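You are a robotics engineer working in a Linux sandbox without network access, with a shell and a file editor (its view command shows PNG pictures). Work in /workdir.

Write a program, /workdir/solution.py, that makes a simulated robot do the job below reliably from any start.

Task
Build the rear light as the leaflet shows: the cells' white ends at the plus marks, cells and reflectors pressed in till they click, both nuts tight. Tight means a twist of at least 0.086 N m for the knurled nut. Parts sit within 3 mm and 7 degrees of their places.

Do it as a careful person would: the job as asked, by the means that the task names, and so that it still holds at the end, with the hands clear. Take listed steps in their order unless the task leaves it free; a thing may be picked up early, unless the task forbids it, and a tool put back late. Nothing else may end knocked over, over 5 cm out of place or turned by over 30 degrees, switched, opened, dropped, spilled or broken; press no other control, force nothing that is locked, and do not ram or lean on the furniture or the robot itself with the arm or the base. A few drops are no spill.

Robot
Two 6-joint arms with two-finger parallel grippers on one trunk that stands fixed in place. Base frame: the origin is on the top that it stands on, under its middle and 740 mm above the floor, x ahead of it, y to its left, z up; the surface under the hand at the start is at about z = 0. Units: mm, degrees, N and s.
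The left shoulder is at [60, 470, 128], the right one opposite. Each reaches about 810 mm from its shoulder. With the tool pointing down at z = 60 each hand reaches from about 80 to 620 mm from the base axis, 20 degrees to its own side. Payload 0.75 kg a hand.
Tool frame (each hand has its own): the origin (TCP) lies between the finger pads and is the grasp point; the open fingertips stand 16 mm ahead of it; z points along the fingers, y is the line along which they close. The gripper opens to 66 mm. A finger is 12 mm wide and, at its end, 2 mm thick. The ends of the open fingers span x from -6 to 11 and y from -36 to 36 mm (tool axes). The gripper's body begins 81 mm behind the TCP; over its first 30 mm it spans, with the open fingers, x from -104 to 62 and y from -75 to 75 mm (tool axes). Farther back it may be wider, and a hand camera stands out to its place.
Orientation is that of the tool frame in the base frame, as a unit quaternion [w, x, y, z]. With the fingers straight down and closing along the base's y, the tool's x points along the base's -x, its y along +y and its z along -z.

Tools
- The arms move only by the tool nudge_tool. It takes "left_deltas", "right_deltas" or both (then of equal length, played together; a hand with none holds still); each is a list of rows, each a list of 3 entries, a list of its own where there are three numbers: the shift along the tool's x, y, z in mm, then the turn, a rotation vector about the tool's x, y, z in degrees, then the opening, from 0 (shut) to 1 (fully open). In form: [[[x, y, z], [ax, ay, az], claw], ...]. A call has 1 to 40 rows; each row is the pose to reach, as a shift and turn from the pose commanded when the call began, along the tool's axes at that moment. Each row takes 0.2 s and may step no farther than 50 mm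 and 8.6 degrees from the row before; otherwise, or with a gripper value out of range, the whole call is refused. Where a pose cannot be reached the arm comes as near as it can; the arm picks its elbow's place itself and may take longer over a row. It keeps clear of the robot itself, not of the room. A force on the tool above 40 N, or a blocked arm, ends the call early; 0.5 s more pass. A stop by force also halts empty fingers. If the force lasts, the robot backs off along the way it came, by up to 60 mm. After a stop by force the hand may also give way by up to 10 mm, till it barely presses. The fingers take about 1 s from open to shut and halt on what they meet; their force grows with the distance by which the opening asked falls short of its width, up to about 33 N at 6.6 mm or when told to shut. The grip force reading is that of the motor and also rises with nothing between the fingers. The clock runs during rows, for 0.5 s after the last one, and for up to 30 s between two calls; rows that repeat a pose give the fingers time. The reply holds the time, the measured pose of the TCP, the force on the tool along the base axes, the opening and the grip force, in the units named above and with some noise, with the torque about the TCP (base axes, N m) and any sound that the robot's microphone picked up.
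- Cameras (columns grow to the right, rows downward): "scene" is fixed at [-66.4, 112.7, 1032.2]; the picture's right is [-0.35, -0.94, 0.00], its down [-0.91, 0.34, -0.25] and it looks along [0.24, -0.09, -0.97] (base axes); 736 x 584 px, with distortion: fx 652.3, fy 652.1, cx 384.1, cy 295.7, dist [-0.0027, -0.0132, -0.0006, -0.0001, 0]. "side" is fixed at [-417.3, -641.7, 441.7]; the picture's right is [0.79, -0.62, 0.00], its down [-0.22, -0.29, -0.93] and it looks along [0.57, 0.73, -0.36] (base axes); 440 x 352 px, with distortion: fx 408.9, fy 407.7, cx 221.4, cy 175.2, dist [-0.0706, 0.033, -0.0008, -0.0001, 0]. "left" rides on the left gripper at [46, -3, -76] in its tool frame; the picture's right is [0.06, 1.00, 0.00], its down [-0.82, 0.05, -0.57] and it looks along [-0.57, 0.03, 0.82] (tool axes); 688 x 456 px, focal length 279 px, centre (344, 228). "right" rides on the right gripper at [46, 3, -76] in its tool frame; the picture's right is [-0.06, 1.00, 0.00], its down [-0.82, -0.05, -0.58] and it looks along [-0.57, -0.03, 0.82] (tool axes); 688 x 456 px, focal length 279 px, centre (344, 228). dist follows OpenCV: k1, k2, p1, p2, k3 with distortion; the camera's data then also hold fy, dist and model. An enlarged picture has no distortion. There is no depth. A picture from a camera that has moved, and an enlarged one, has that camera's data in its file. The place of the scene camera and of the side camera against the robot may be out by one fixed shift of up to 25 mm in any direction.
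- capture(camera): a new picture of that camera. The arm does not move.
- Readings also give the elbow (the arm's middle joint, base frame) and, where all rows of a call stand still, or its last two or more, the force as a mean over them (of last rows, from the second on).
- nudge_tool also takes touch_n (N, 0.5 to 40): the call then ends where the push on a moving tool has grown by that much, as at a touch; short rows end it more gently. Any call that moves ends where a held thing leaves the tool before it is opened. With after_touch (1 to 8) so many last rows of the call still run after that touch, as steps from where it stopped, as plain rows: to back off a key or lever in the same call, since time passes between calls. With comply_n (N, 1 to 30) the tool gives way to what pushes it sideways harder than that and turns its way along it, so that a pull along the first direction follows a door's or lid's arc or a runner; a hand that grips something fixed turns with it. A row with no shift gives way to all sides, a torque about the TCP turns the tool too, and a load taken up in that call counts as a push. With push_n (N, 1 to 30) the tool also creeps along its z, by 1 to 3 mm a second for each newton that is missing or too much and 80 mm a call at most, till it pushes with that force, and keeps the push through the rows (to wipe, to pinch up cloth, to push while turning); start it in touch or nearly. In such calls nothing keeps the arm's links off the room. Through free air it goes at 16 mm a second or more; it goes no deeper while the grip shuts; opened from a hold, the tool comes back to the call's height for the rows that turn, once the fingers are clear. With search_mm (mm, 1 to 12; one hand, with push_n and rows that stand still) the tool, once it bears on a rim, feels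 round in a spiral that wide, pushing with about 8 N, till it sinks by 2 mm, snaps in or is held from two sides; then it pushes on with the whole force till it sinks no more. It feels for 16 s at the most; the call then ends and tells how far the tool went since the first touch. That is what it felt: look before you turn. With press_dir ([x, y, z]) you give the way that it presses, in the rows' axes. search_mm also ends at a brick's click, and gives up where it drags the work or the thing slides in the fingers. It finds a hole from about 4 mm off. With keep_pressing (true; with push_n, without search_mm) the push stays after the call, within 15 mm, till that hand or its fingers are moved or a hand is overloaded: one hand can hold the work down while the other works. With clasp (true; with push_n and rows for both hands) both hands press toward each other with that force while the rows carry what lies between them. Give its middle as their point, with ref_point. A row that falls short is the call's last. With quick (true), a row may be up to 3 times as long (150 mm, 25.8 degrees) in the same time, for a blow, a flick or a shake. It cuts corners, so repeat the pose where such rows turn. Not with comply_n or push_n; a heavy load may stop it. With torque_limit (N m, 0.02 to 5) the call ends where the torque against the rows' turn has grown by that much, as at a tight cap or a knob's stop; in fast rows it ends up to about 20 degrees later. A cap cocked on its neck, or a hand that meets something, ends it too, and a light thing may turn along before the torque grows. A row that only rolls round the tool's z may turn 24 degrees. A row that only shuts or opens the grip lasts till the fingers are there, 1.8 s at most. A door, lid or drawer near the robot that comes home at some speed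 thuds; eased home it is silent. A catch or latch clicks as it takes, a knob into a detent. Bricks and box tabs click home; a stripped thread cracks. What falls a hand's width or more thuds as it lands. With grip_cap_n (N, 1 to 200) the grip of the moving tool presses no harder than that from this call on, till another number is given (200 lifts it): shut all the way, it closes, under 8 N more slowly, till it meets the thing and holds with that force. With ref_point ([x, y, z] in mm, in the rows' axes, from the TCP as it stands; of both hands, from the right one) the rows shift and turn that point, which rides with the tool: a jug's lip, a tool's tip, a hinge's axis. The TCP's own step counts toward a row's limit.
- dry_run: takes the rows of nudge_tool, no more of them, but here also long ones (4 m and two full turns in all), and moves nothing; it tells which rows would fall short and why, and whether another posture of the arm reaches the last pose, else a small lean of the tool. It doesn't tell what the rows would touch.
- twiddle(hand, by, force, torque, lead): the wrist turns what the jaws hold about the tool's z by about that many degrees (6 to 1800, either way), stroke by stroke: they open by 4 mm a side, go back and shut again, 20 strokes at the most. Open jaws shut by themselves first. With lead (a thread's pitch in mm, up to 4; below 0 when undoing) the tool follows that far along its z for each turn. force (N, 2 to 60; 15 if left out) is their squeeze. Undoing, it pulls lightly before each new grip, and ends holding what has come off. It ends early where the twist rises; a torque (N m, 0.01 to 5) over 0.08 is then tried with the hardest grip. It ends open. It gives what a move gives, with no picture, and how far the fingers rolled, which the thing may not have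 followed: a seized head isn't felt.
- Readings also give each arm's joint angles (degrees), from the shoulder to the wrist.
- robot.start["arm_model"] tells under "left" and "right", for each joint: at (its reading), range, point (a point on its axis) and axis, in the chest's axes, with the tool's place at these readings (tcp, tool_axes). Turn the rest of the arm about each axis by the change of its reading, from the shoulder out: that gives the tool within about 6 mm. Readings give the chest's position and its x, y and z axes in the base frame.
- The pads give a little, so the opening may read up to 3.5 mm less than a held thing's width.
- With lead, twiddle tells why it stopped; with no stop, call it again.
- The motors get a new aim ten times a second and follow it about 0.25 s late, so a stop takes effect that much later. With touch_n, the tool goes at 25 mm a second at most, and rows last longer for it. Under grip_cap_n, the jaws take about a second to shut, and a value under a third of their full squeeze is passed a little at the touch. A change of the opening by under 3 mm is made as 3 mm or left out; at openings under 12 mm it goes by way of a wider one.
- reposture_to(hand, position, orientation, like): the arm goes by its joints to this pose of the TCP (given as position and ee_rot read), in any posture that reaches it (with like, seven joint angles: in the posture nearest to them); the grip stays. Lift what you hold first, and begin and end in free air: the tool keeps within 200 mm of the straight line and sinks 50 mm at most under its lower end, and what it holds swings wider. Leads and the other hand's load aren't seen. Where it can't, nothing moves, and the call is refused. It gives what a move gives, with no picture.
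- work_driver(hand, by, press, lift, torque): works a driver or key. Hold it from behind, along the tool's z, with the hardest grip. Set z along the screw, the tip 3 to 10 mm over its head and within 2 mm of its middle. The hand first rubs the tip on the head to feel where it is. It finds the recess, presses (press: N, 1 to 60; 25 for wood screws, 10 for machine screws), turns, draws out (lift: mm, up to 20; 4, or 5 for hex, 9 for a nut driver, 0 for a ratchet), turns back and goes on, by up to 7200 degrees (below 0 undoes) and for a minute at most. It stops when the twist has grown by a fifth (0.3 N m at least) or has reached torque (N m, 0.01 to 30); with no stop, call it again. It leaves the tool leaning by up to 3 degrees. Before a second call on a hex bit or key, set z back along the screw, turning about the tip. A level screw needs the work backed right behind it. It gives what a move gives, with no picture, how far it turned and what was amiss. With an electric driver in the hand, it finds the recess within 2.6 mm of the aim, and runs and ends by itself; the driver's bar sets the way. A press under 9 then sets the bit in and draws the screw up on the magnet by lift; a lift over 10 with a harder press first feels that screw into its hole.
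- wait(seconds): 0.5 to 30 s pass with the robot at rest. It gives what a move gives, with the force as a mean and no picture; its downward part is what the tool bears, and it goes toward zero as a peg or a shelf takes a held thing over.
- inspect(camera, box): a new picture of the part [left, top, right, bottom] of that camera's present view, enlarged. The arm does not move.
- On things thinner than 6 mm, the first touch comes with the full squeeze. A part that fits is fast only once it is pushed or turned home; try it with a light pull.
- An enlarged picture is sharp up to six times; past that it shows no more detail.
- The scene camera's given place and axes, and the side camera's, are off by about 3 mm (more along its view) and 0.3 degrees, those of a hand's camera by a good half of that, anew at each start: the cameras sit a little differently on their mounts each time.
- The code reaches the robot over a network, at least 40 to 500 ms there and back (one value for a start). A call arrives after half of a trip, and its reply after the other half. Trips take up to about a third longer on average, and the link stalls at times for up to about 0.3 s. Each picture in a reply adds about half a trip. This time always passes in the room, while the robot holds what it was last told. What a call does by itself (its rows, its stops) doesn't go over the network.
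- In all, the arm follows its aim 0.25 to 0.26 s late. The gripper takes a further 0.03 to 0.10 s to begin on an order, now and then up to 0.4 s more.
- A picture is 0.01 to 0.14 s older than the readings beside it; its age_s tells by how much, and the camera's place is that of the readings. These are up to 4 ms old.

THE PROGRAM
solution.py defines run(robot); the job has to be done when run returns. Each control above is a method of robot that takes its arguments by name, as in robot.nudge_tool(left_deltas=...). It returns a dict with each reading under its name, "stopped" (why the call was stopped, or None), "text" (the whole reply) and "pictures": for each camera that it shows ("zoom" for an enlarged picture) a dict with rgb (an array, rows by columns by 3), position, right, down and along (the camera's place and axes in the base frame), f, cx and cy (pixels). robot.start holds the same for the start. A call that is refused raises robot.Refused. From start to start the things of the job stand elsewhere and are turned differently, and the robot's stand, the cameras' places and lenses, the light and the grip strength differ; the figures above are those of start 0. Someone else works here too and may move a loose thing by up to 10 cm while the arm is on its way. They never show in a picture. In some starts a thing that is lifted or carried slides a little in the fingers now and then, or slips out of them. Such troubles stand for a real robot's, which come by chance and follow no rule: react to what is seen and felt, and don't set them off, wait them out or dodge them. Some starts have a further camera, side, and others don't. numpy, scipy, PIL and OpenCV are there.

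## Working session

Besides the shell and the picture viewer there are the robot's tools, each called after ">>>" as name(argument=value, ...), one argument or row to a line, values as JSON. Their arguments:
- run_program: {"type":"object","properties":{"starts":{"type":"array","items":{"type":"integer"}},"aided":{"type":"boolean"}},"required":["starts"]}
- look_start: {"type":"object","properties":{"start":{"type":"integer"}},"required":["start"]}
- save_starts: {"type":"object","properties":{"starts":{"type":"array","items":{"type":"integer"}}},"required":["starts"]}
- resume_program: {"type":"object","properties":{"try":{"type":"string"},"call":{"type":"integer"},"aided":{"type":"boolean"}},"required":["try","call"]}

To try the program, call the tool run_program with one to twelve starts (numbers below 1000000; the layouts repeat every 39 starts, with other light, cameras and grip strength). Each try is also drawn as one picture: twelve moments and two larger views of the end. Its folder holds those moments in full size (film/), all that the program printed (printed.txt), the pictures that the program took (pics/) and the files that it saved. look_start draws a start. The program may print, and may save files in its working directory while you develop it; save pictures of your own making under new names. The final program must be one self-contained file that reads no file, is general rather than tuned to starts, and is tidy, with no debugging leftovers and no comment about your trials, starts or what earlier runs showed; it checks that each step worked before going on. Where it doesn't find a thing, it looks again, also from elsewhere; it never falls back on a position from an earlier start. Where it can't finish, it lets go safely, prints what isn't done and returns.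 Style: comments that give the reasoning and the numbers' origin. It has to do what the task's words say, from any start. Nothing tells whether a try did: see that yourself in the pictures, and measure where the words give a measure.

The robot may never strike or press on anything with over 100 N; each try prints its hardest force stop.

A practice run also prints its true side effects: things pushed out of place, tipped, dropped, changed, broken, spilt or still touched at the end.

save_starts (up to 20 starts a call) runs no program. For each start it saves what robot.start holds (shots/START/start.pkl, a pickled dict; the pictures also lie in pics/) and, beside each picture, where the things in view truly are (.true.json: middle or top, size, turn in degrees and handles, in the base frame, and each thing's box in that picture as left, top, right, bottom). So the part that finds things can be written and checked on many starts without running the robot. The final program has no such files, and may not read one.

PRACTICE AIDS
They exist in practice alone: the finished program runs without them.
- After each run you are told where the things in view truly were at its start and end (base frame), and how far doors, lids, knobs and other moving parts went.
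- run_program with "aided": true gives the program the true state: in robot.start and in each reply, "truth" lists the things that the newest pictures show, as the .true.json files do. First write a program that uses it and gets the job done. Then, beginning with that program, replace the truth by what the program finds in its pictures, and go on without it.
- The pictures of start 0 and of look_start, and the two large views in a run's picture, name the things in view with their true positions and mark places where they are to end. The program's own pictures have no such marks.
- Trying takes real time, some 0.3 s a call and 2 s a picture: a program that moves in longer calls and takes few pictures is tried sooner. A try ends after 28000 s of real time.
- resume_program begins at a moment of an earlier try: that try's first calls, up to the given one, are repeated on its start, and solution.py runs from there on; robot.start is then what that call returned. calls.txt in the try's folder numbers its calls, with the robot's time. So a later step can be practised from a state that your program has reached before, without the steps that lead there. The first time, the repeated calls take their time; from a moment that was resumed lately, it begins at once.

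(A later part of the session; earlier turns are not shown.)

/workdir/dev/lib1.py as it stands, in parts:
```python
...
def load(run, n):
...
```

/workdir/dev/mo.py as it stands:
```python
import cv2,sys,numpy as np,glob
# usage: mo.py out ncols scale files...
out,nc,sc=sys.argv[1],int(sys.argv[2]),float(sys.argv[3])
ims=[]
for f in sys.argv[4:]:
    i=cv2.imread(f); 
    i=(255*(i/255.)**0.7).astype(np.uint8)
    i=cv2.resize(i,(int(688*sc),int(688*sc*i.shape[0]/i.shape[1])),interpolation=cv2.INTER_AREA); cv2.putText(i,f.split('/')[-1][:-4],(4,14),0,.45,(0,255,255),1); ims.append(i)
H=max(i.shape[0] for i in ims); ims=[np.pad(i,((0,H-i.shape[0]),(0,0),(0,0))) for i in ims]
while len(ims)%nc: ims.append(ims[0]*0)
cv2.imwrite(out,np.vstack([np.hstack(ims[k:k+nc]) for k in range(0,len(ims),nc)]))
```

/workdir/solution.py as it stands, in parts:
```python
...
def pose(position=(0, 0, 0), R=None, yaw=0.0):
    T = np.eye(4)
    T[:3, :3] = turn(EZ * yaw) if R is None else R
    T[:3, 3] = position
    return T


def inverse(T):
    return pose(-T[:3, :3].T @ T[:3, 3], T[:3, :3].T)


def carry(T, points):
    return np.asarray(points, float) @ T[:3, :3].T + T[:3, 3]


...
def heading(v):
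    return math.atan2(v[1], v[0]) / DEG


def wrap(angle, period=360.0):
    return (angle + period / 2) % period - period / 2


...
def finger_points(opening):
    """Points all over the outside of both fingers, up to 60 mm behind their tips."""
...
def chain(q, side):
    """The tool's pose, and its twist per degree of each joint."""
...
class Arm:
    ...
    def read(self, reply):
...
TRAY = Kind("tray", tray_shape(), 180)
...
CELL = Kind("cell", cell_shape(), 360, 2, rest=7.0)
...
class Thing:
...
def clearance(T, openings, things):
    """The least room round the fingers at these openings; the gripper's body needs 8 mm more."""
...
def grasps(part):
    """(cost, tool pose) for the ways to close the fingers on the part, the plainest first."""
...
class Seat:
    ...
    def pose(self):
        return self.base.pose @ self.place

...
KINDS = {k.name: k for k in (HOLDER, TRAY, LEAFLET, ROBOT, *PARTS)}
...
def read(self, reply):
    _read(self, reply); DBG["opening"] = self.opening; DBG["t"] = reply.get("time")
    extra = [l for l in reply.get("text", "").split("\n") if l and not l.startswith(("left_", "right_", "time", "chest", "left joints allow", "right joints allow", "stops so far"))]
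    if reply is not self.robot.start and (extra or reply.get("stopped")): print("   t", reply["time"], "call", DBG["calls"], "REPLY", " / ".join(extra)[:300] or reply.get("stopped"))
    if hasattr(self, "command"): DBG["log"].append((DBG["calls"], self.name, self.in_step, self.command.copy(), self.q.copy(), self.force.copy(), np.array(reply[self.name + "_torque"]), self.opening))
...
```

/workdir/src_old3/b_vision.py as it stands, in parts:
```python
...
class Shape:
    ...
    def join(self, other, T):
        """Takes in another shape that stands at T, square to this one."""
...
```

```bash
cd /workdir && python3 dev/mo.py /tmp/m.png 2 0.8 runs/038_start49/fit038.jpg runs/038_start49/fit039.jpg runs/038_start49/fit040.jpg runs/038_start49/fit059.jpg; python3 - <<'EOF'
import pickle, numpy as np
np.set_printoptions(linewidth=220, suppress=True, precision=2)
for run,a,b in (('038_start49',236,254),('038_start40',1346,1356),('038_start52',826,843)):
    log=pickle.load(open(f'/workdir/runs/{run}/log.pkl','rb'))
    print(run)
    for call,name,ins,cmd,q,F,M,op in log:
        if a<=call<=b: print(call,name,int(ins),'q',q,'dq',q-cmd,'F',F,'M',M,'op',op)
EOF
sed -n 250,252p runs/038_start49/calls.txt | cut -c1-400; sed -n 1352,1354p runs/038_start40/calls.txt | cut -c1-400
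```

```text
038_start49
236 left 1 q [57.99 28.77 72.54  3.8  77.94  2.9 ] dq [ 0.03  2.09  0.66  0.01 -0.05  0.1 ] F [ 1.3 -2.5 -6.1] M [-0.25 -0.08  0.03] op 0.0
237 left 1 q [  26.59   32.03   67.95   10.39   69.37 -122.2 ] dq [ 0.1   0.29  0.95 -0.24 -0.21  0.12] F [-14.4   6.1  -1.7] M [-0.1  -0.19  0.07] op 65.5
238 left 1 q [  26.58   33.22   70.72   10.89   65.55 -122.5 ] dq [ 0.09  0.31  0.06 -0.08  0.23  0.15] F [ 2.1 -0.1  5.4] M [ 0.19  0.16 -0.06] op 65.5
241 left 1 q [27.05 36.7  68.43 10.68 64.33 58.6 ] dq [ 0.06  0.4   0.73 -0.2   0.09  0.61] F [-13.4   6.3  -1.2] M [-0.08 -0.16  0.05] op 24.1
242 left 1 q [27.08 37.02 69.14 10.69 63.03 57.8 ] dq [-0.09  0.38 -0.1  -0.37  0.32  0.42] F [ 1.6 -0.8  4. ] M [ 0.14  0.19 -0.07] op 24.1
243 left 1 q [27.06 37.15 69.83 11.29 62.34 57.6 ] dq [-0.1   0.3   0.15  0.02  0.17  0.1 ] F [ 2.1 -1.6  5.4] M [ 0.19  0.2  -0.06] op 24.1
244 left 1 q [27.07 37.64 69.85 10.79 62.26 57.7 ] dq [-0.12  0.52  0.17  0.19  0.38 -0.39] F [-8.7  4.6  1.2] M [-0.14 -0.06  0.07] op 24.1
245 left 1 q [27.05 37.67 69.84 10.78 61.54 58.1 ] dq [-0.13  0.55 -0.08 -0.15  0.31 -0.08] F [ 1.8 -0.5  3.2] M [ 0.05  0.19 -0.04] op 24.1
246 left 1 q [27.07 37.73 70.35 11.29 61.17 57.5 ] dq [-0.14  0.43 -0.04  0.16  0.3  -0.14] F [-0.9 -0.4  4.2] M [ 0.13  0.12 -0.05] op 24.1
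247 left 1 q [27.07 38.05 70.35 11.29 60.86 57.5 ] dq [-0.14  0.49 -0.34  0.09  0.53 -0.01] F [ 1.9 -0.5  5.1] M [ 0.06  0.24 -0.03] op 24.1
248 left 1 q [27.05 38.51 70.92 11.29 59.95 57.5 ] dq [-0.15  0.54 -0.22 -0.01  0.46  0.2 ] F [0.1 0.1 3.7] M [ 0.14  0.21 -0.05] op 24.1
249 left 1 q [27.09 39.04 71.5  11.3  59.02 57.3 ] dq [-0.1   0.55 -0.13 -0.12  0.53  0.25] F [-2.6  1.1  4.4] M [ 0.17  0.15 -0.08] op 24.1
250 left 1 q [27.09 39.24 71.61 11.3  58.63 57.2 ] dq [-0.09  0.54 -0.21 -0.17  0.52  0.25] F [ 2.5 -2.3  4.2] M [ 0.17  0.17 -0.09] op 24.1
251 left 1 q [27.08 39.25 71.95 11.29 58.16 57.2 ] dq [-0.1   0.54  0.14 -0.18  0.06  0.25] F [ 4.5 -2.   3.1] M [ 0.11  0.25 -0.03] op 0.0
252 left 1 q [27.11 39.25 71.98 11.3  58.38 57.2 ] dq [0.04 1.15 0.52 0.01 0.22 0.  ] F [-8.5  4.3 -2.6] M [-0.15 -0.2   0.06] op 0.0
253 left 1 q [27.1  39.25 71.93 11.3  58.34 57.2 ] dq [0.03 1.15 0.48 0.01 0.18 0.  ] F [ 2.4 -0.5 -0.8] M [ 0.08  0.28 -0.04] op 8.0
254 left 1 q [27.09 37.27 69.62 10.9  62.53 58.  ] dq [ 0.01  2.31  0.64  0.09 -0.01  0.07] F [ 1.2 -1.3 -7.8] M [-0.19 -0.19  0.04] op 8.0
038_start40
1346 right 1 q [  59.5   -24.1   148.09   -3.3    54.06 -125.5 ] dq [-0.44  0.65 -0.42  0.06 -0.12 -0.34] F [ 4.7  7.2 -1.8] M [ 0.28 -0.08 -0.03] op 52.8
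1347 right 1 q [  59.79  -22.09  149.53   -3.31   50.72 -125.9 ] dq [-0.2  -0.2  -0.36  0.21  0.26 -0.16] F [0.1 1.8 4.2] M [-0.17  0.2  -0.12] op 52.8
1348 right 1 q [  59.35  -21.21  149.84   -3.46   49.84 -125.6 ] dq [-0.12 -0.17 -0.32  0.16  0.3  -0.32] F [0.  0.7 5. ] M [-0.2   0.17 -0.02] op 52.8
1349 right 1 q [  59.77  -20.51  150.05   -3.53   48.94 -124.9 ] dq [ 0.01  0.02 -0.38 -0.19  0.3   0.38] F [0.2 1.1 4.7] M [-0.22  0.21 -0.06] op 52.8
1350 right 1 q [  59.89  -18.76  150.85   -3.7    46.4  -124.5 ] dq [ 0.02  0.11 -0.45 -0.23  0.28  0.45] F [0.9 0.8 6. ] M [-0.15  0.2  -0.07] op 52.8
1351 right 1 q [  59.93  -17.71  151.51   -3.78   44.71 -124.5 ] dq [-0.04 -0.06 -0.37 -0.19  0.38  0.21] F [-0.3  1.3  4.6] M [-0.21  0.23 -0.05] op 52.8
1352 right 1 q [  59.92  -16.98  151.95   -3.78   43.52 -124.3 ] dq [-0.11 -0.12 -0.27 -0.12  0.3   0.24] F [1.7 0.2 5.4] M [-0.23  0.22 -0.07] op 52.8
1353 right 1 q [  60.    -16.83  151.92   -3.9    43.64 -124.1 ] dq [-0.02  0.03 -0.3  -0.23  0.42  0.44] F [1.2 0.7 0.4] M [ 0.15  0.01 -0.05] op 42.6
1354 right 0 q [  60.    -16.83  151.92   -3.9    43.64 -124.1 ] dq [0.  0.5 0.5 0.  0.  0. ] F [ 0.9  0.6 -1.1] M [ 0.1   0.04 -0.07] op 42.6
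1355 right 0 q [  60.14  -16.89  151.89   -3.97   43.65 -123.8 ] dq [ 0.13  0.44  0.47 -0.07  0.02  0.3 ] F [ 1.8  1.2 -1.3] M [ 0.16  0.01 -0.05] op 50.5
1356 right 0 q [  59.92  -22.06  148.94   -3.88   52.39 -124.  ] dq [-0.08  1.12  0.86  0.01 -0.07 -0.27] F [-0.1  0.2 -7.5] M [ 0.18 -0.19  0.02] op 50.5
038_start52
826 left 1 q [  59.26   13.4   101.37    2.08   65.65 -149.8 ] dq [0.01 0.95 0.06 0.2  0.63 0.2 ] F [-2.6  2.5  0.4] M [-0.19 -0.11  0.06] op 16.1
827 left 1 q [  59.1    13.37  101.36    2.     65.66 -150.  ] dq [-0.15  0.92  0.05  0.11  0.64  0.  ] F [-3.   3.1 -2. ] M [0.02 0.07 0.05] op 28.1
828 left 1 q [ 59.06  13.4  101.27   1.98  65.54 149.3 ] dq [-0.19  0.96 -0.04  0.1   0.53 -0.7 ] F [ 0.3 -0.2  0.4] M [ 0.18  0.   -0.04] op 28.1
829 left 1 q [ 59.18  13.4  101.31   1.99  65.48 149.7 ] dq [-0.07  0.96  0.    0.1   0.46 -0.3 ] F [ 2.  -2.7 -0.1] M [ 0.29  0.29 -0.02] op 16.6
830 left 1 q [  59.18   13.43  101.37    2.09   65.38 -149.7 ] dq [-0.06  0.98  0.06  0.21  0.36  0.3 ] F [ 1.3 -4.2 -1. ] M [0.24 0.14 0.01] op 16.6
831 left 1 q [  59.17   13.4   101.38    2.09   65.35 -149.8 ] dq [-0.07  0.95  0.07  0.2   0.34  0.2 ] F [ 2.8 -4.6 -0.4] M [0.22 0.2  0.03] op 28.6
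832 left 1 q [ 59.02  13.39 101.34   2.11  65.23 149.4 ] dq [-0.23  0.94  0.03  0.23  0.22 -0.6 ] F [-0.5  1.8 -2.6] M [-0.25 -0.15  0.01] op 28.6
833 left 1 q [ 59.19  13.42 101.28   1.99  65.44 149.9 ] dq [-0.06  0.98 -0.03  0.11  0.43 -0.1 ] F [-1.   0.5  0.4] M [-0.14  0.   -0.01] op 16.1
834 left 1 q [ 59.21  13.42 101.34   2.    65.22  -9.4 ] dq [ -0.04   0.98   0.03   0.12   0.2  140.6 ] F [-2.3  0.6 -0.5] M [-0.37 -0.03  0.07] op 16.1
835 left 1 q [  59.22   13.41  101.38    2.01   65.25 -149.5 ] dq [-0.02  0.97  0.07  0.13  0.23  0.5 ] F [ 1.  -3.4  0.2] M [0.1  0.08 0.06] op 16.1
836 left 1 q [  59.21   13.39  101.4     2.01   65.21 -149.9 ] dq [-0.03  0.94  0.09  0.12  0.19  0.1 ] F [ 2.1 -4.   0.3] M [0.23 0.23 0.01] op 28.1
837 left 1 q [ 59.02  13.37 101.36   2.01  65.25 149.5 ] dq [-0.23  0.93  0.05  0.12  0.23 -0.5 ] F [-2.4  2.1 -1.2] M [-0.12 -0.11  0.02] op 28.1
838 left 1 q [ 59.21  13.35 101.32   1.9   65.44 150.2 ] dq [-0.04  0.91  0.01  0.02  0.42  0.2 ] F [-3.3  4.   0.7] M [-0.29 -0.05  0.02] op 16.3
839 left 1 q [ 59.15  13.49 101.21   2.12  65.31  -8.7 ] dq [ -0.1    1.04  -0.1    0.24   0.3  141.3 ] F [ 0.4 -3.9  0.4] M [0.31 0.07 0.14] op 16.3
840 left 1 q [ 57.93  13.39 101.3    1.21  65.48 -90.6 ] dq [-1.32  0.94 -0.01 -0.67  0.46 59.4 ] F [ 0.3  0.2 -0.6] M [-0.09  0.07  0.03] op 0.0
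841 left 0 q [ 57.92  13.39 101.3    1.21  65.47 -90.6 ] dq [-0.01  0.92  0.49 -0.   -0.01  0.  ] F [ 0.1 -0.7 -0.1] M [-0.05  0.07  0.02] op 0.0
842 left 0 q [ 57.91  13.38 101.3    1.4   65.48 -90.6 ] dq [-0.02  0.91  0.49  0.19  0.    0.  ] F [-1.   0.7 -1.4] M [-0.23 -0.27  0.  ] op 8.0
843 left 0 q [ 57.88  11.26  99.     1.39  70.02 -90.6 ] dq [-0.05  1.76  1.08  0.18 -0.32  0.  ] F [ 0.2 -1.6 -7.6] M [-0.26 -0.2  -0.02] op 8.0
250 433.6 s nudge_tool
251 435.1 s nudge_tool
252 436.3 s nudge_tool
1352 2678.6 s nudge_tool
1353 2679.7 s nudge_tool
1354 2680.6 s nudge_tool
```

View /tmp/m.png

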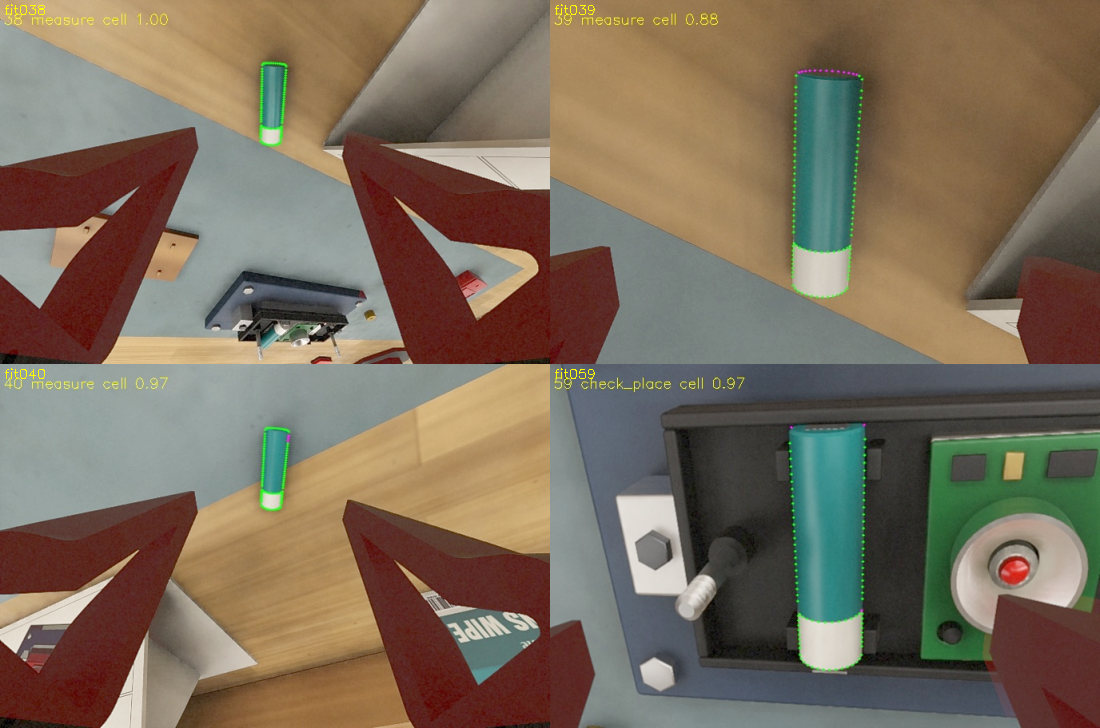

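```bash
cd /workdir && sed -n 1,3p runs/038_start42/printed.txt | cut -c1-700; cat > /tmp/t42.py <<'EOF'
exec(open('/workdir/solution.py').read())
import pickle
st = pickle.load(open('/workdir/runs/038_start42/state0189.pkl','rb'))
things=[Thing(KINDS[k],T,q) for k,T,q in st['things']]
for t in things: print(t.kind.name, t.pose[:3,3], round(heading(t.pose[:3,0])), t.pose[2,:3])
cell=[things[i] for i in st['loose'] if things[i].kind is CELL][0]
tray=[t for t in things if t.kind is TRAY][0]
rel_=inverse(tray.pose)@cell.pose; print(rel_)
others=[t for t in things if t is not cell]
best=[]
for base,T in grasps(cell):
    best.append((clearance(T,[14,19],others),base,carry(T,finger_points(24))[:,2].min()))
print(np.array(sorted(best,reverse=True)[:5]))
EOF
python3 /tmp/t42.py; ls runs/038_start42/pics | head -30
```

```text
== survey  | call 6 t 15.3 real 6
    [('holder', [256.0, 12.0, 0.0], 1.0), ('leaflet', [507.0, -24.0, 0.0], 0.84), ('tray', [315.0, 232.0, 0.0], 0.8), ('cover', [380.0, -90.0, 0.0], 0.82), ('diode bo', [342.0, 40.0, 0.0], 0.81), ('reflecto', [362.0, -205.0, 0.0], 0.82), ('reflecto', [277.0, -324.0, 0.0], 0.75), ('cell', [295.0, 232.0, 7.0], 0.92), ('cell', [382.0, 127.0, 7.0], 0.74), ('knurled ', [67.0, -150.0, 0.0], 0.9), ('knurled ', [77.0, -206.0, 0.0], 0.86), ('mirror c', [236.0, 219.0, 0.0], 0.89)]
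== step  | call 16 t 15.3 real 61
robot [0. 0. 0.] 0 [0. 0. 1.]
holder [255.83  12.35   0.  ] 0 [0. 0. 1.]
leaflet [506.6  -24.24   0.  ] 0 [0. 0. 1.]
tray [315.38 232.5    0.  ] 0 [0. 0. 1.]
diode board [255.95  12.09  30.22] 0 [-0. -0.  1.]
mirror cup [255.54  13.4   39.33] 0 [ 0. -0.  1.]
cell [255.45 -25.65  39.3 ] 0 [ 0.   -0.28  0.96]
cover [379.53 -89.95   0.  ] 133 [0. 0. 1.]
reflector [ 362.03 -205.18    0.  ] 159 [0. 0. 1.]
reflector [ 276.64 -324.17    0.  ] 3 [0. 0. 1.]
cell [295.06 232.11   7.  ] 54 [0. 0. 1.]
knurled nut [  66.86 -150.34    0.  ] 0 [0. 0. 1.]
knurled nut [  76.86 -205.75    0.  ] 0 [0. 0. 1.]
[[  0.59  -0.81   0.   -20.32]
 [  0.81   0.59   0.    -0.43]
 [  0.     0.     1.     7.  ]
 [  0.     0.     0.     1.  ]]
[[-1.  11.6  5. ]
 [-1.  11.6  5. ]
 [-1.  11.6  5. ]
 [-1.  10.4  5. ]
 [-1.  10.4  5. ]]
000_left.json
000_left.png
000_right.json
000_right.png
000_scene.json
000_scene.png
000_side.json
000_side.png
009_scene.json
009_scene.png
010_zoom.json
010_zoom.png
011_zoom.json
011_zoom.png
012_zoom.json
012_zoom.png
013_zoom.json
013_zoom.png
014_zoom.json
014_zoom.png
015_zoom.json
015_zoom.png
016_zoom.json
016_zoom.png
017_zoom.json
017_zoom.png
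018_zoom.json
018_zoom.png
021_left.json
021_left.png
```

```bash
cd /workdir && for x in "46 137" "48 141" "48 225" "52 225"; do set -- $x; echo "-- $1"; sed -n "$(($2-4)),$(($2+4))p" runs/038_start$1/printed.txt | cut -c1-170; done; grep -h come_down runs/03[78]*/printed.txt | awk '{print $4}' | sort -n | uniq -c | tr '\n' ';'
```

```text
-- 46
   held right [ 1.66 -0.04 19.79] lean 1 open 57.0
== put_in right cover[256.  58.] | call 249 t 406.0 real 310
   [48] check_hand cover share 0.81 n 130 strain 0.2 moved [ 0.09  0.04 -0.12  0.09 -0.   -0.  ]
   [49] sight_holder holder share 0.00 n 0 strain 0.0 moved [0. 0. 0. 0. 0. 0.]
   come_down False calls 23 miss [ 1.31 -5.38  0.37]
   [50] check_hand cover share 0.86 n 138 strain 0.2 moved [-0.08  0.03  0.03 -0.17 -0.09 -0.09]
   come_down True calls 4 miss [ 0.32 -1.75  0.15]
   [51] check_hand cover share 0.89 n 143 strain 0.1 moved [-0.01  0.01  0.04  0.01  0.01  0.06]
      lower d 6.0 push 0: part [-0.08 -0.52 41.42] tilt [-0.02 -0.02] yaw 179.9 F [0.2 0.  1.4] open 57.0
-- 48
   held right [ 1.1  -0.   17.43] lean 1 open 56.9
== put_in right cover[255.  66.] | call 246 t 366.9 real 286
   [48] check_hand cover share 0.88 n 151 strain 0.3 moved [ 0.09  0.05 -0.18  0.12  0.04  0.1 ]
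   [49] sight_holder holder share 0.00 n 0 strain 0.0 moved [0. 0. 0. 0. 0. 0.]
   come_down False calls 28 miss [ 1.16 -1.48  0.22]
   [50] check_hand cover share 0.84 n 144 strain 0.2 moved [-0.05  0.02  0.18 -0.14 -0.05 -0.08]
   come_down True calls 6 miss [ 0.25 -1.02  0.11]
   [51] check_hand cover share 0.89 n 152 strain 0.1 moved [-0.02  0.    0.01 -0.02 -0.09 -0.03]
      lower d 6.0 push 0: part [ 0.33  0.62 46.66] tilt [-0.05 -0.19] yaw 180.0 F [1.6 2.9 4.4] open 56.9
-- 48
   held right [ 2.6   0.05 19.06] lean 16 open 16.6
== put_in right knurled nut[254. 127.] | call 440 t 706.3 real 540
   [71] check_hand nut share 1.00 n 59 strain 0.9 moved [-0.04 -1.17  0.57 -0.52  0.02  0.02]
   [72] sight_holder holder share 0.78 n 49 strain 0.3 moved [ 0.07  0.09 -0.04 -0.    0.    0.02]
   come_down False calls 20 miss [ 0.06 -5.89  0.07]
   [73] check_hand nut share 1.00 n 59 strain 0.5 moved [-0.03 -0.57  0.4   0.38 -0.07 -0.08]
      lower d 6.0 push 0: part [ 0.18 61.7  60.61] tilt [-0.1   0.13] yaw 75.0 F [ 6.6 14.2 12. ] open 16.6
      lower d 0.0 push 3: part [ 0.19 61.64 60.6 ] tilt [-0.05  0.34] yaw 75.1 F [ -5.4 -14.9   0. ] open 16.6
      lower d 0.0 push 6: part [ 0.16 61.61 60.32] tilt [-0.04  0.31] yaw 75.0 F [ 7.9 20.5 12.1] open 16.6
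-- 52
   held right [ 4.86  0.02 17.89] lean 16 open 16.8
== put_in right knurled nut[271. 122.] | call 737 t 704.1 real 571
   [70] check_hand nut share 1.00 n 59 strain 0.1 moved [-0.    0.    0.08 -0.11 -0.   -0.01]
   [71] sight_holder holder share 0.88 n 44 strain 0.7 moved [-0.01  0.31  0.08 -0.03 -0.02  0.01]
   come_down False calls 24 miss [ 1.04 -3.95  0.44]
   [72] check_hand nut share 1.00 n 58 strain 0.5 moved [ 0.06  0.66  0.25 -0.07  0.01  0.02]
      lower d 6.0 push 0: part [ 0.24 61.14 61.01] tilt [ 0.03 -0.07] yaw 74.6 F [ 6.  15.9  9.7] open 16.7
      lower d 5.5 push 0: part [ 0.48 61.68 60.09] tilt [-0.   -0.26] yaw 74.5 F [ 4.1 12.2  9.8] open 16.7
      lower d 0.0 push 3: part [ 0.35 61.59 60.21] tilt [-0.06 -0.07] yaw 74.5 F [ -3.9 -12.6  -1.1] open 16.7
    123 2;     43 3;     28 4;     36 5;     12 6;     16 7;     10 8;      9 9;     17 10;      5 11;      7 12;      9 13;      4 14;      6 15;      7 16;      3 17;      3 18;      1 19;      4 20;      2 21;      2 22;      1 23;      2 24;      1 25;      1 28;
```

```bash
cd /workdir && cat > dev/kf3.py <<'EOF'
import pickle, sys, numpy as np
exec(open('/workdir/solution.py').read().split('# ---------------- development only')[0])
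np.set_printoptions(linewidth=220, suppress=True, precision=2)
log = pickle.load(open(sys.argv[1], 'rb'))
a, b = int(sys.argv[2]), int(sys.argv[3])
last=None
for call, name, ins, cmd, q, F, M, op in log:
    if a <= call <= b:
        side = 1 if name == 'left' else -1
        f = lambda v: ' '.join(f'{x:6.2f}' for x in v)
        if last is not None: print(call, int(ins), 'dcmd', f(cmd-last[0]), '| dq', f(q-last[1]), '| lag', f(wrap(q - cmd)), '| pos', f(chain(q,side)[0][:3,3]), '| F', f(F))
        last=cmd,q
print(q)
EOF
python3 dev/kf3.py runs/038_start48/log.pkl 441 466; python3 dev/kf3.py runs/038_start46/log.pkl 252 282
```

```text
442 1 dcmd  14.08  33.14 -54.42  15.56  14.97 -67.23 | dq  14.18  32.12 -54.90  15.40  15.30 -67.80 | lag   0.03   0.72   0.55  -0.20   0.12  -0.04 | pos 256.90 118.53 103.89 | F  -7.10 -23.40  -5.30
443 0 dcmd  -0.22  -2.24   1.52   0.00  -0.77   0.61 | dq  -0.12  -0.39   0.71   0.09  -0.40   0.50 | lag   0.13   2.58  -0.25  -0.11   0.49  -0.15 | pos 257.60 117.64 104.09 | F  10.20  28.70   2.50
446 0 dcmd   0.00   0.00   0.00   0.00   0.00   0.00 | dq  -0.03  -0.07   0.12   0.02  -0.09   0.00 | lag   0.10   2.51  -0.13  -0.09   0.40  -0.15 | pos 257.82 117.53 104.20 | F   9.90  28.20   2.30
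447 1 dcmd   0.00   0.61  -1.07   0.00   0.64   0.11 | dq  -0.01   0.42  -0.73  -0.00   0.42   0.30 | lag   0.09   2.31   0.22  -0.09   0.18   0.05 | pos 258.12 118.06 103.78 | F  10.60  28.80   2.00
448 0 dcmd   0.00   2.43   0.25   0.00  -0.41  -0.70 | dq   0.02   0.46   0.33   0.11  -0.40  -0.50 | lag   0.11   0.34   0.29   0.02   0.20   0.25 | pos 257.63 118.35  97.19 | F   1.10   4.60   4.40
449 0 dcmd   0.00  -2.29   0.61  -0.11  -0.64   0.66 | dq  -0.03  -0.40   0.55  -0.11  -0.66   0.20 | lag   0.08   2.24   0.23   0.02   0.17  -0.21 | pos 258.60 118.80  98.70 | F  10.00  28.50   2.00
450 0 dcmd   0.00   0.00   0.72   0.00  -0.59   0.06 | dq   0.00  -0.21   1.16  -0.00  -1.03   0.00 | lag   0.08   2.03   0.67   0.02  -0.26  -0.27 | pos 258.62 118.76  94.79 | F   8.60  28.00   1.50
451 0 dcmd  -0.00   1.37   0.75   0.01  -0.69  -0.04 | dq   0.02  -0.01   0.06   0.01  -0.14   0.20 | lag   0.10   0.65  -0.03   0.01   0.28  -0.03 | pos 258.51 119.13  94.69 | F   1.00   3.90   3.90
452 0 dcmd   0.00  -1.15  -3.26   0.00   3.01  -0.37 | dq  -0.00   0.83  -3.57  -0.00   3.22  -0.30 | lag   0.10   2.63  -0.34   0.01   0.49   0.04 | pos 258.31 118.84 104.70 | F  10.50  29.80   3.00
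453 0 dcmd  -0.01   1.72   3.12   0.04  -2.81  -0.16 | dq  -0.00  -0.16   3.38   0.00  -2.79  -0.10 | lag   0.10   0.75  -0.09  -0.02   0.50   0.10 | pos 258.12 117.95  88.28 | F  -1.10  -3.00   1.70
454 0 dcmd   0.00  -2.11  -2.62   0.00   2.31   0.68 | dq  -0.00  -0.76  -1.80   0.10   1.48   0.40 | lag   0.10   2.11   0.74   0.07  -0.33  -0.18 | pos 258.11 119.03 106.19 | F  10.50  29.20   3.00
455 0 dcmd   0.00   2.21   0.22  -0.03  -0.14  -0.55 | dq  -0.01   0.48   0.28  -0.10   0.09  -0.50 | lag   0.09   0.38   0.79   0.00  -0.10  -0.13 | pos 258.10 117.62  99.19 | F  -6.40 -16.10  -2.00
456 0 dcmd   0.00  -1.85   0.61   0.00  -0.79   0.50 | dq  -0.02   0.10   0.01  -0.01  -0.59   0.40 | lag   0.07   2.33   0.19  -0.01   0.11  -0.23 | pos 259.00 119.33  98.59 | F  10.10  29.20   1.70
457 0 dcmd   0.00  -0.24   1.16   0.00  -0.82  -0.15 | dq  -0.01  -0.40   1.63   0.10  -1.27   0.00 | lag   0.06   2.17   0.66   0.09  -0.35  -0.09 | pos 258.61 118.85  94.09 | F   9.00  26.90   1.30
458 0 dcmd  -0.00   1.52   0.59   0.01  -0.54  -0.03 | dq   0.00  -0.02   0.36   0.10  -0.04  -0.10 | lag   0.07   0.63   0.43   0.19   0.16  -0.15 | pos 257.90 118.02  92.08 | F  -6.40 -15.40  -1.90
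459 0 dcmd   0.00  -1.18  -3.07   0.00   2.88   0.19 | dq  -0.04   0.86  -4.46  -0.08   3.91   0.30 | lag   0.03   2.67  -0.96   0.10   1.19  -0.04 | pos 258.42 117.83 106.60 | F   4.40  11.70  -0.70
460 0 dcmd   0.25  -0.58   1.22   0.01  -1.14  -0.18 | dq   0.04  -0.48   1.48  -0.12  -1.47  -0.10 | lag  -0.18   2.76  -0.69  -0.02   0.86   0.04 | pos 258.71 118.56 104.07 | F  10.50  28.50   2.20
461 0 dcmd  -0.01   1.94   2.83   0.04  -2.60  -0.15 | dq   0.04  -0.22   3.62   0.01  -3.22  -0.20 | lag  -0.14   0.60   0.10  -0.05   0.24  -0.01 | pos 258.31 118.34  87.20 | F   2.20   6.20   5.10
462 0 dcmd   0.00  -1.96  -3.05   0.00   2.74   0.33 | dq  -0.02   0.08  -4.01  -0.01   3.51   0.10 | lag  -0.16   2.63  -0.86  -0.05   1.01  -0.24 | pos 258.61 118.85 107.79 | F   7.80  21.60   1.70
463 0 dcmd  -0.01   1.75   3.65   0.05  -3.37  -0.20 | dq  -0.03  -0.02   4.29   0.19  -3.70   0.00 | lag  -0.17   0.86  -0.22   0.09   0.67  -0.04 | pos 258.11 118.05  85.08 | F  -7.40 -22.60  -2.50
464 0 dcmd   0.05  -1.62  -3.34  -0.07   3.12   0.00 | dq   0.02  -0.02  -3.32  -0.09   2.99  -0.10 | lag  -0.20   2.46  -0.19   0.07   0.55  -0.14 | pos 258.21 118.45 102.88 | F   7.50  22.40   0.90
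465 0 dcmd  -0.01   1.64   2.59   0.03  -2.37  -0.14 | dq   0.03   0.04   3.21  -0.09  -3.11   0.00 | lag  -0.16   0.86   0.42  -0.06  -0.20  -0.00 | pos 258.41 118.73  85.59 | F  -5.80 -15.30  -5.40
[-35.11 -10.44  96.94   3.79  93.45 -34.2 ]
255 0 dcmd   0.00   0.00   0.00   0.00   0.00   0.00 | dq  -0.01  -0.10   0.26  -0.01  -0.16   0.00 | lag   0.09   2.66  -0.26  -0.02   0.51  -0.08 | pos 261.19  61.70  83.79 | F   9.20  26.60   0.30
256 1 dcmd  -0.18  -0.62   1.29   0.46  -0.89   0.22 | dq  -0.12  -0.79   0.83   0.29  -0.37   0.20 | lag   0.15   2.49  -0.73  -0.19   1.02  -0.10 | pos 261.10  60.92  87.29 | F   6.70  20.60   1.60
257 1 dcmd  -0.00   2.47   0.83   0.00  -0.87  -0.16 | dq  -0.03  -0.06   2.52   0.03  -2.30   0.00 | lag   0.12  -0.04   0.97  -0.16  -0.41   0.06 | pos 261.22  60.62  74.70 | F   0.10   1.10   3.30
258 1 dcmd   0.00   0.21  -0.79   0.00   0.46  -0.14 | dq  -0.02   0.72  -0.90   0.09   0.65  -0.10 | lag   0.10   0.47   0.86  -0.07  -0.21   0.10 | pos 261.13  60.76  72.27 | F  -8.80 -21.30  -3.30
259 1 dcmd   0.00  -2.57   1.59  -0.18  -1.18  -0.04 | dq   0.01  -0.25   0.29  -0.20  -0.24   0.00 | lag   0.11   2.78  -0.44  -0.09   0.73   0.14 | pos 261.72  60.63  73.29 | F   9.40  28.10   0.20
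260 0 dcmd  -0.00   2.17   0.34   0.00  -0.32   0.01 | dq  -0.07  -0.19   1.10   0.11  -0.91   0.00 | lag   0.04   0.43   0.32   0.02   0.15   0.12 | pos 261.82  60.12  69.39 | F  -5.90 -15.40   0.20
261 0 dcmd   0.25  -2.31  -2.05   0.07   1.85  -0.06 | dq   0.09   0.01  -2.98  -0.00   2.52  -0.20 | lag  -0.12   2.74  -0.61  -0.05   0.81  -0.01 | pos 261.43  61.53  84.90 | F  10.30  26.90   0.70
262 0 dcmd   0.00   0.00   0.87   0.00  -0.72   0.39 | dq   0.00  -0.07   1.21   0.00  -1.11   0.00 | lag  -0.12   2.67  -0.27  -0.05   0.42  -0.41 | pos 261.42  61.53  79.30 | F   9.90  28.00   1.30
263 0 dcmd   0.00   0.00   0.33  -0.04  -0.23   0.16 | dq   0.00  -0.04   0.15  -0.00  -0.13   0.40 | lag  -0.12   2.63  -0.44  -0.01   0.52  -0.17 | pos 261.41  61.50  78.89 | F   3.60   7.70  -3.30
264 0 dcmd   0.00   0.00   0.81  -0.04  -0.70  -0.54 | dq   0.00  -0.08   0.97   0.00  -0.63  -0.30 | lag  -0.12   2.55  -0.28   0.02   0.59   0.07 | pos 261.04  60.56  74.60 | F   9.20  26.00   0.30
265 0 dcmd  -0.00   1.93   0.61   0.00  -0.59   0.02 | dq  -0.01  -0.14   1.37  -0.10  -1.21  -0.10 | lag  -0.13   0.48   0.48  -0.08  -0.03  -0.05 | pos 261.33  60.05  68.88 | F   0.90   4.70   3.30
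266 0 dcmd   0.00  -1.89  -2.77   0.18   2.37   0.27 | dq   0.05   0.12  -3.23   0.08   2.76   0.00 | lag  -0.08   2.49   0.02  -0.18   0.36  -0.32 | pos 261.00  61.43  84.59 | F  10.50  27.80   1.00
267 0 dcmd  -0.27   2.22   0.39   0.00  -0.40   0.01 | dq   0.03   0.08   0.67   0.01  -0.73   0.20 | lag   0.22   0.34   0.30  -0.17   0.03  -0.13 | pos 260.80  61.80  80.29 | F   0.80   2.00   4.20
268 0 dcmd  -0.10   0.06   0.39   0.00  -0.29  -0.24 | dq  -0.21   0.20   0.64  -0.00  -0.35  -0.10 | lag   0.11   0.48   0.55  -0.17  -0.03   0.01 | pos 262.42  60.04  74.98 | F  -6.10 -17.10  -2.00
269 0 dcmd   0.37  -2.18   0.39   0.00  -0.54   0.20 | dq   0.07   0.10  -0.41   0.09   0.18   0.10 | lag  -0.19   2.76  -0.26  -0.08   0.69  -0.09 | pos 261.70  61.03  76.09 | F   5.40  14.20  -3.10
270 0 dcmd  -0.00   2.11   0.95   0.00  -0.90   0.03 | dq   0.07   0.08   1.40   0.02  -1.28   0.10 | lag  -0.12   0.73   0.20  -0.06   0.30  -0.02 | pos 260.83  60.93  67.98 | F  -7.90 -21.50  -2.60
271 0 dcmd   0.00  -2.24  -2.45  -0.22   2.25  -0.18 | dq  -0.02  -0.42  -2.68  -0.11   2.44   0.00 | lag  -0.14   2.55  -0.03   0.05   0.50   0.16 | pos 261.63  61.47  86.17 | F   4.50  11.80  -2.70
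272 0 dcmd  -0.00   1.69   3.27   0.00  -3.01   0.11 | dq   0.04  -0.16   3.70  -0.09  -3.23  -0.30 | lag  -0.10   0.70   0.40  -0.04   0.27  -0.24 | pos 261.24  60.54  68.38 | F  -3.20  -9.60   1.00
273 0 dcmd  -0.26  -1.47  -3.19   0.22   2.98  -0.00 | dq  -0.08   0.27  -4.24   0.27   3.67   0.10 | lag   0.08   2.44  -0.65   0.02   0.97  -0.14 | pos 261.50  61.63  87.88 | F   7.70  22.50   1.60
274 0 dcmd   0.30   2.00   1.20  -0.22  -1.03   0.01 | dq   0.02   0.58   1.09  -0.19  -1.14   0.00 | lag  -0.20   1.03  -0.75   0.05   0.86  -0.15 | pos 261.93  61.47  76.40 | F  -1.40  -4.20   2.40
275 0 dcmd  -0.00   0.38   1.00   0.00  -0.95   0.03 | dq   0.03  -0.05   2.46   0.01  -2.02   0.10 | lag  -0.18   0.60   0.70   0.05  -0.21  -0.08 | pos 261.23  60.35  64.08 | F   3.10   8.60   1.90
276 0 dcmd   0.00  -2.27  -1.58   0.00   1.63  -0.14 | dq   0.10  -0.50  -2.73  -0.20   2.46   0.00 | lag  -0.07   2.38  -0.45  -0.15   0.63   0.06 | pos 261.32  61.52  83.29 | F   7.70  22.40   1.20
277 0 dcmd  -0.00   1.62   2.53   0.00  -2.37   0.08 | dq  -0.00  -0.12   3.49  -0.00  -3.00  -0.10 | lag  -0.07   0.63   0.51  -0.15  -0.01  -0.12 | pos 260.92  60.32  66.28 | F   3.40   7.20   2.80
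279 0 dcmd   0.00   0.00   0.00   0.00   0.00   0.00 | dq  -0.00  -0.01   0.04   0.00  -0.05   0.00 | lag  -0.07   0.63   0.55  -0.15  -0.06  -0.12 | pos 260.93  60.36  66.17 | F   0.20   2.70   2.40
280 1 dcmd  -0.32  -1.23  -3.34   0.29   3.09   0.08 | dq  -0.11   0.16  -4.51   0.30   3.95   0.10 | lag   0.13   2.02  -0.62  -0.14   0.81  -0.10 | pos 261.41  61.43  88.10 | F   5.90  17.50   1.80
281 1 dcmd   0.00   1.32   0.88  -0.24  -0.82  -0.15 | dq  -0.01  -0.03   1.49  -0.11  -1.30  -0.10 | lag   0.12   0.67  -0.02  -0.01   0.33  -0.05 | pos 261.81  61.03  80.59 | F   1.90   4.30   3.10
282 1 dcmd  -0.00  -0.06   1.97   0.00  -1.83   0.06 | dq   0.02  -0.08   2.19   0.01  -2.03   0.00 | lag   0.14   0.66   0.20  -0.00   0.13  -0.11 | pos 261.51  60.90  69.90 | F   1.40   4.90   3.70
[-35.68 -10.85  97.86   0.61  92.81 -35.6 ]
```

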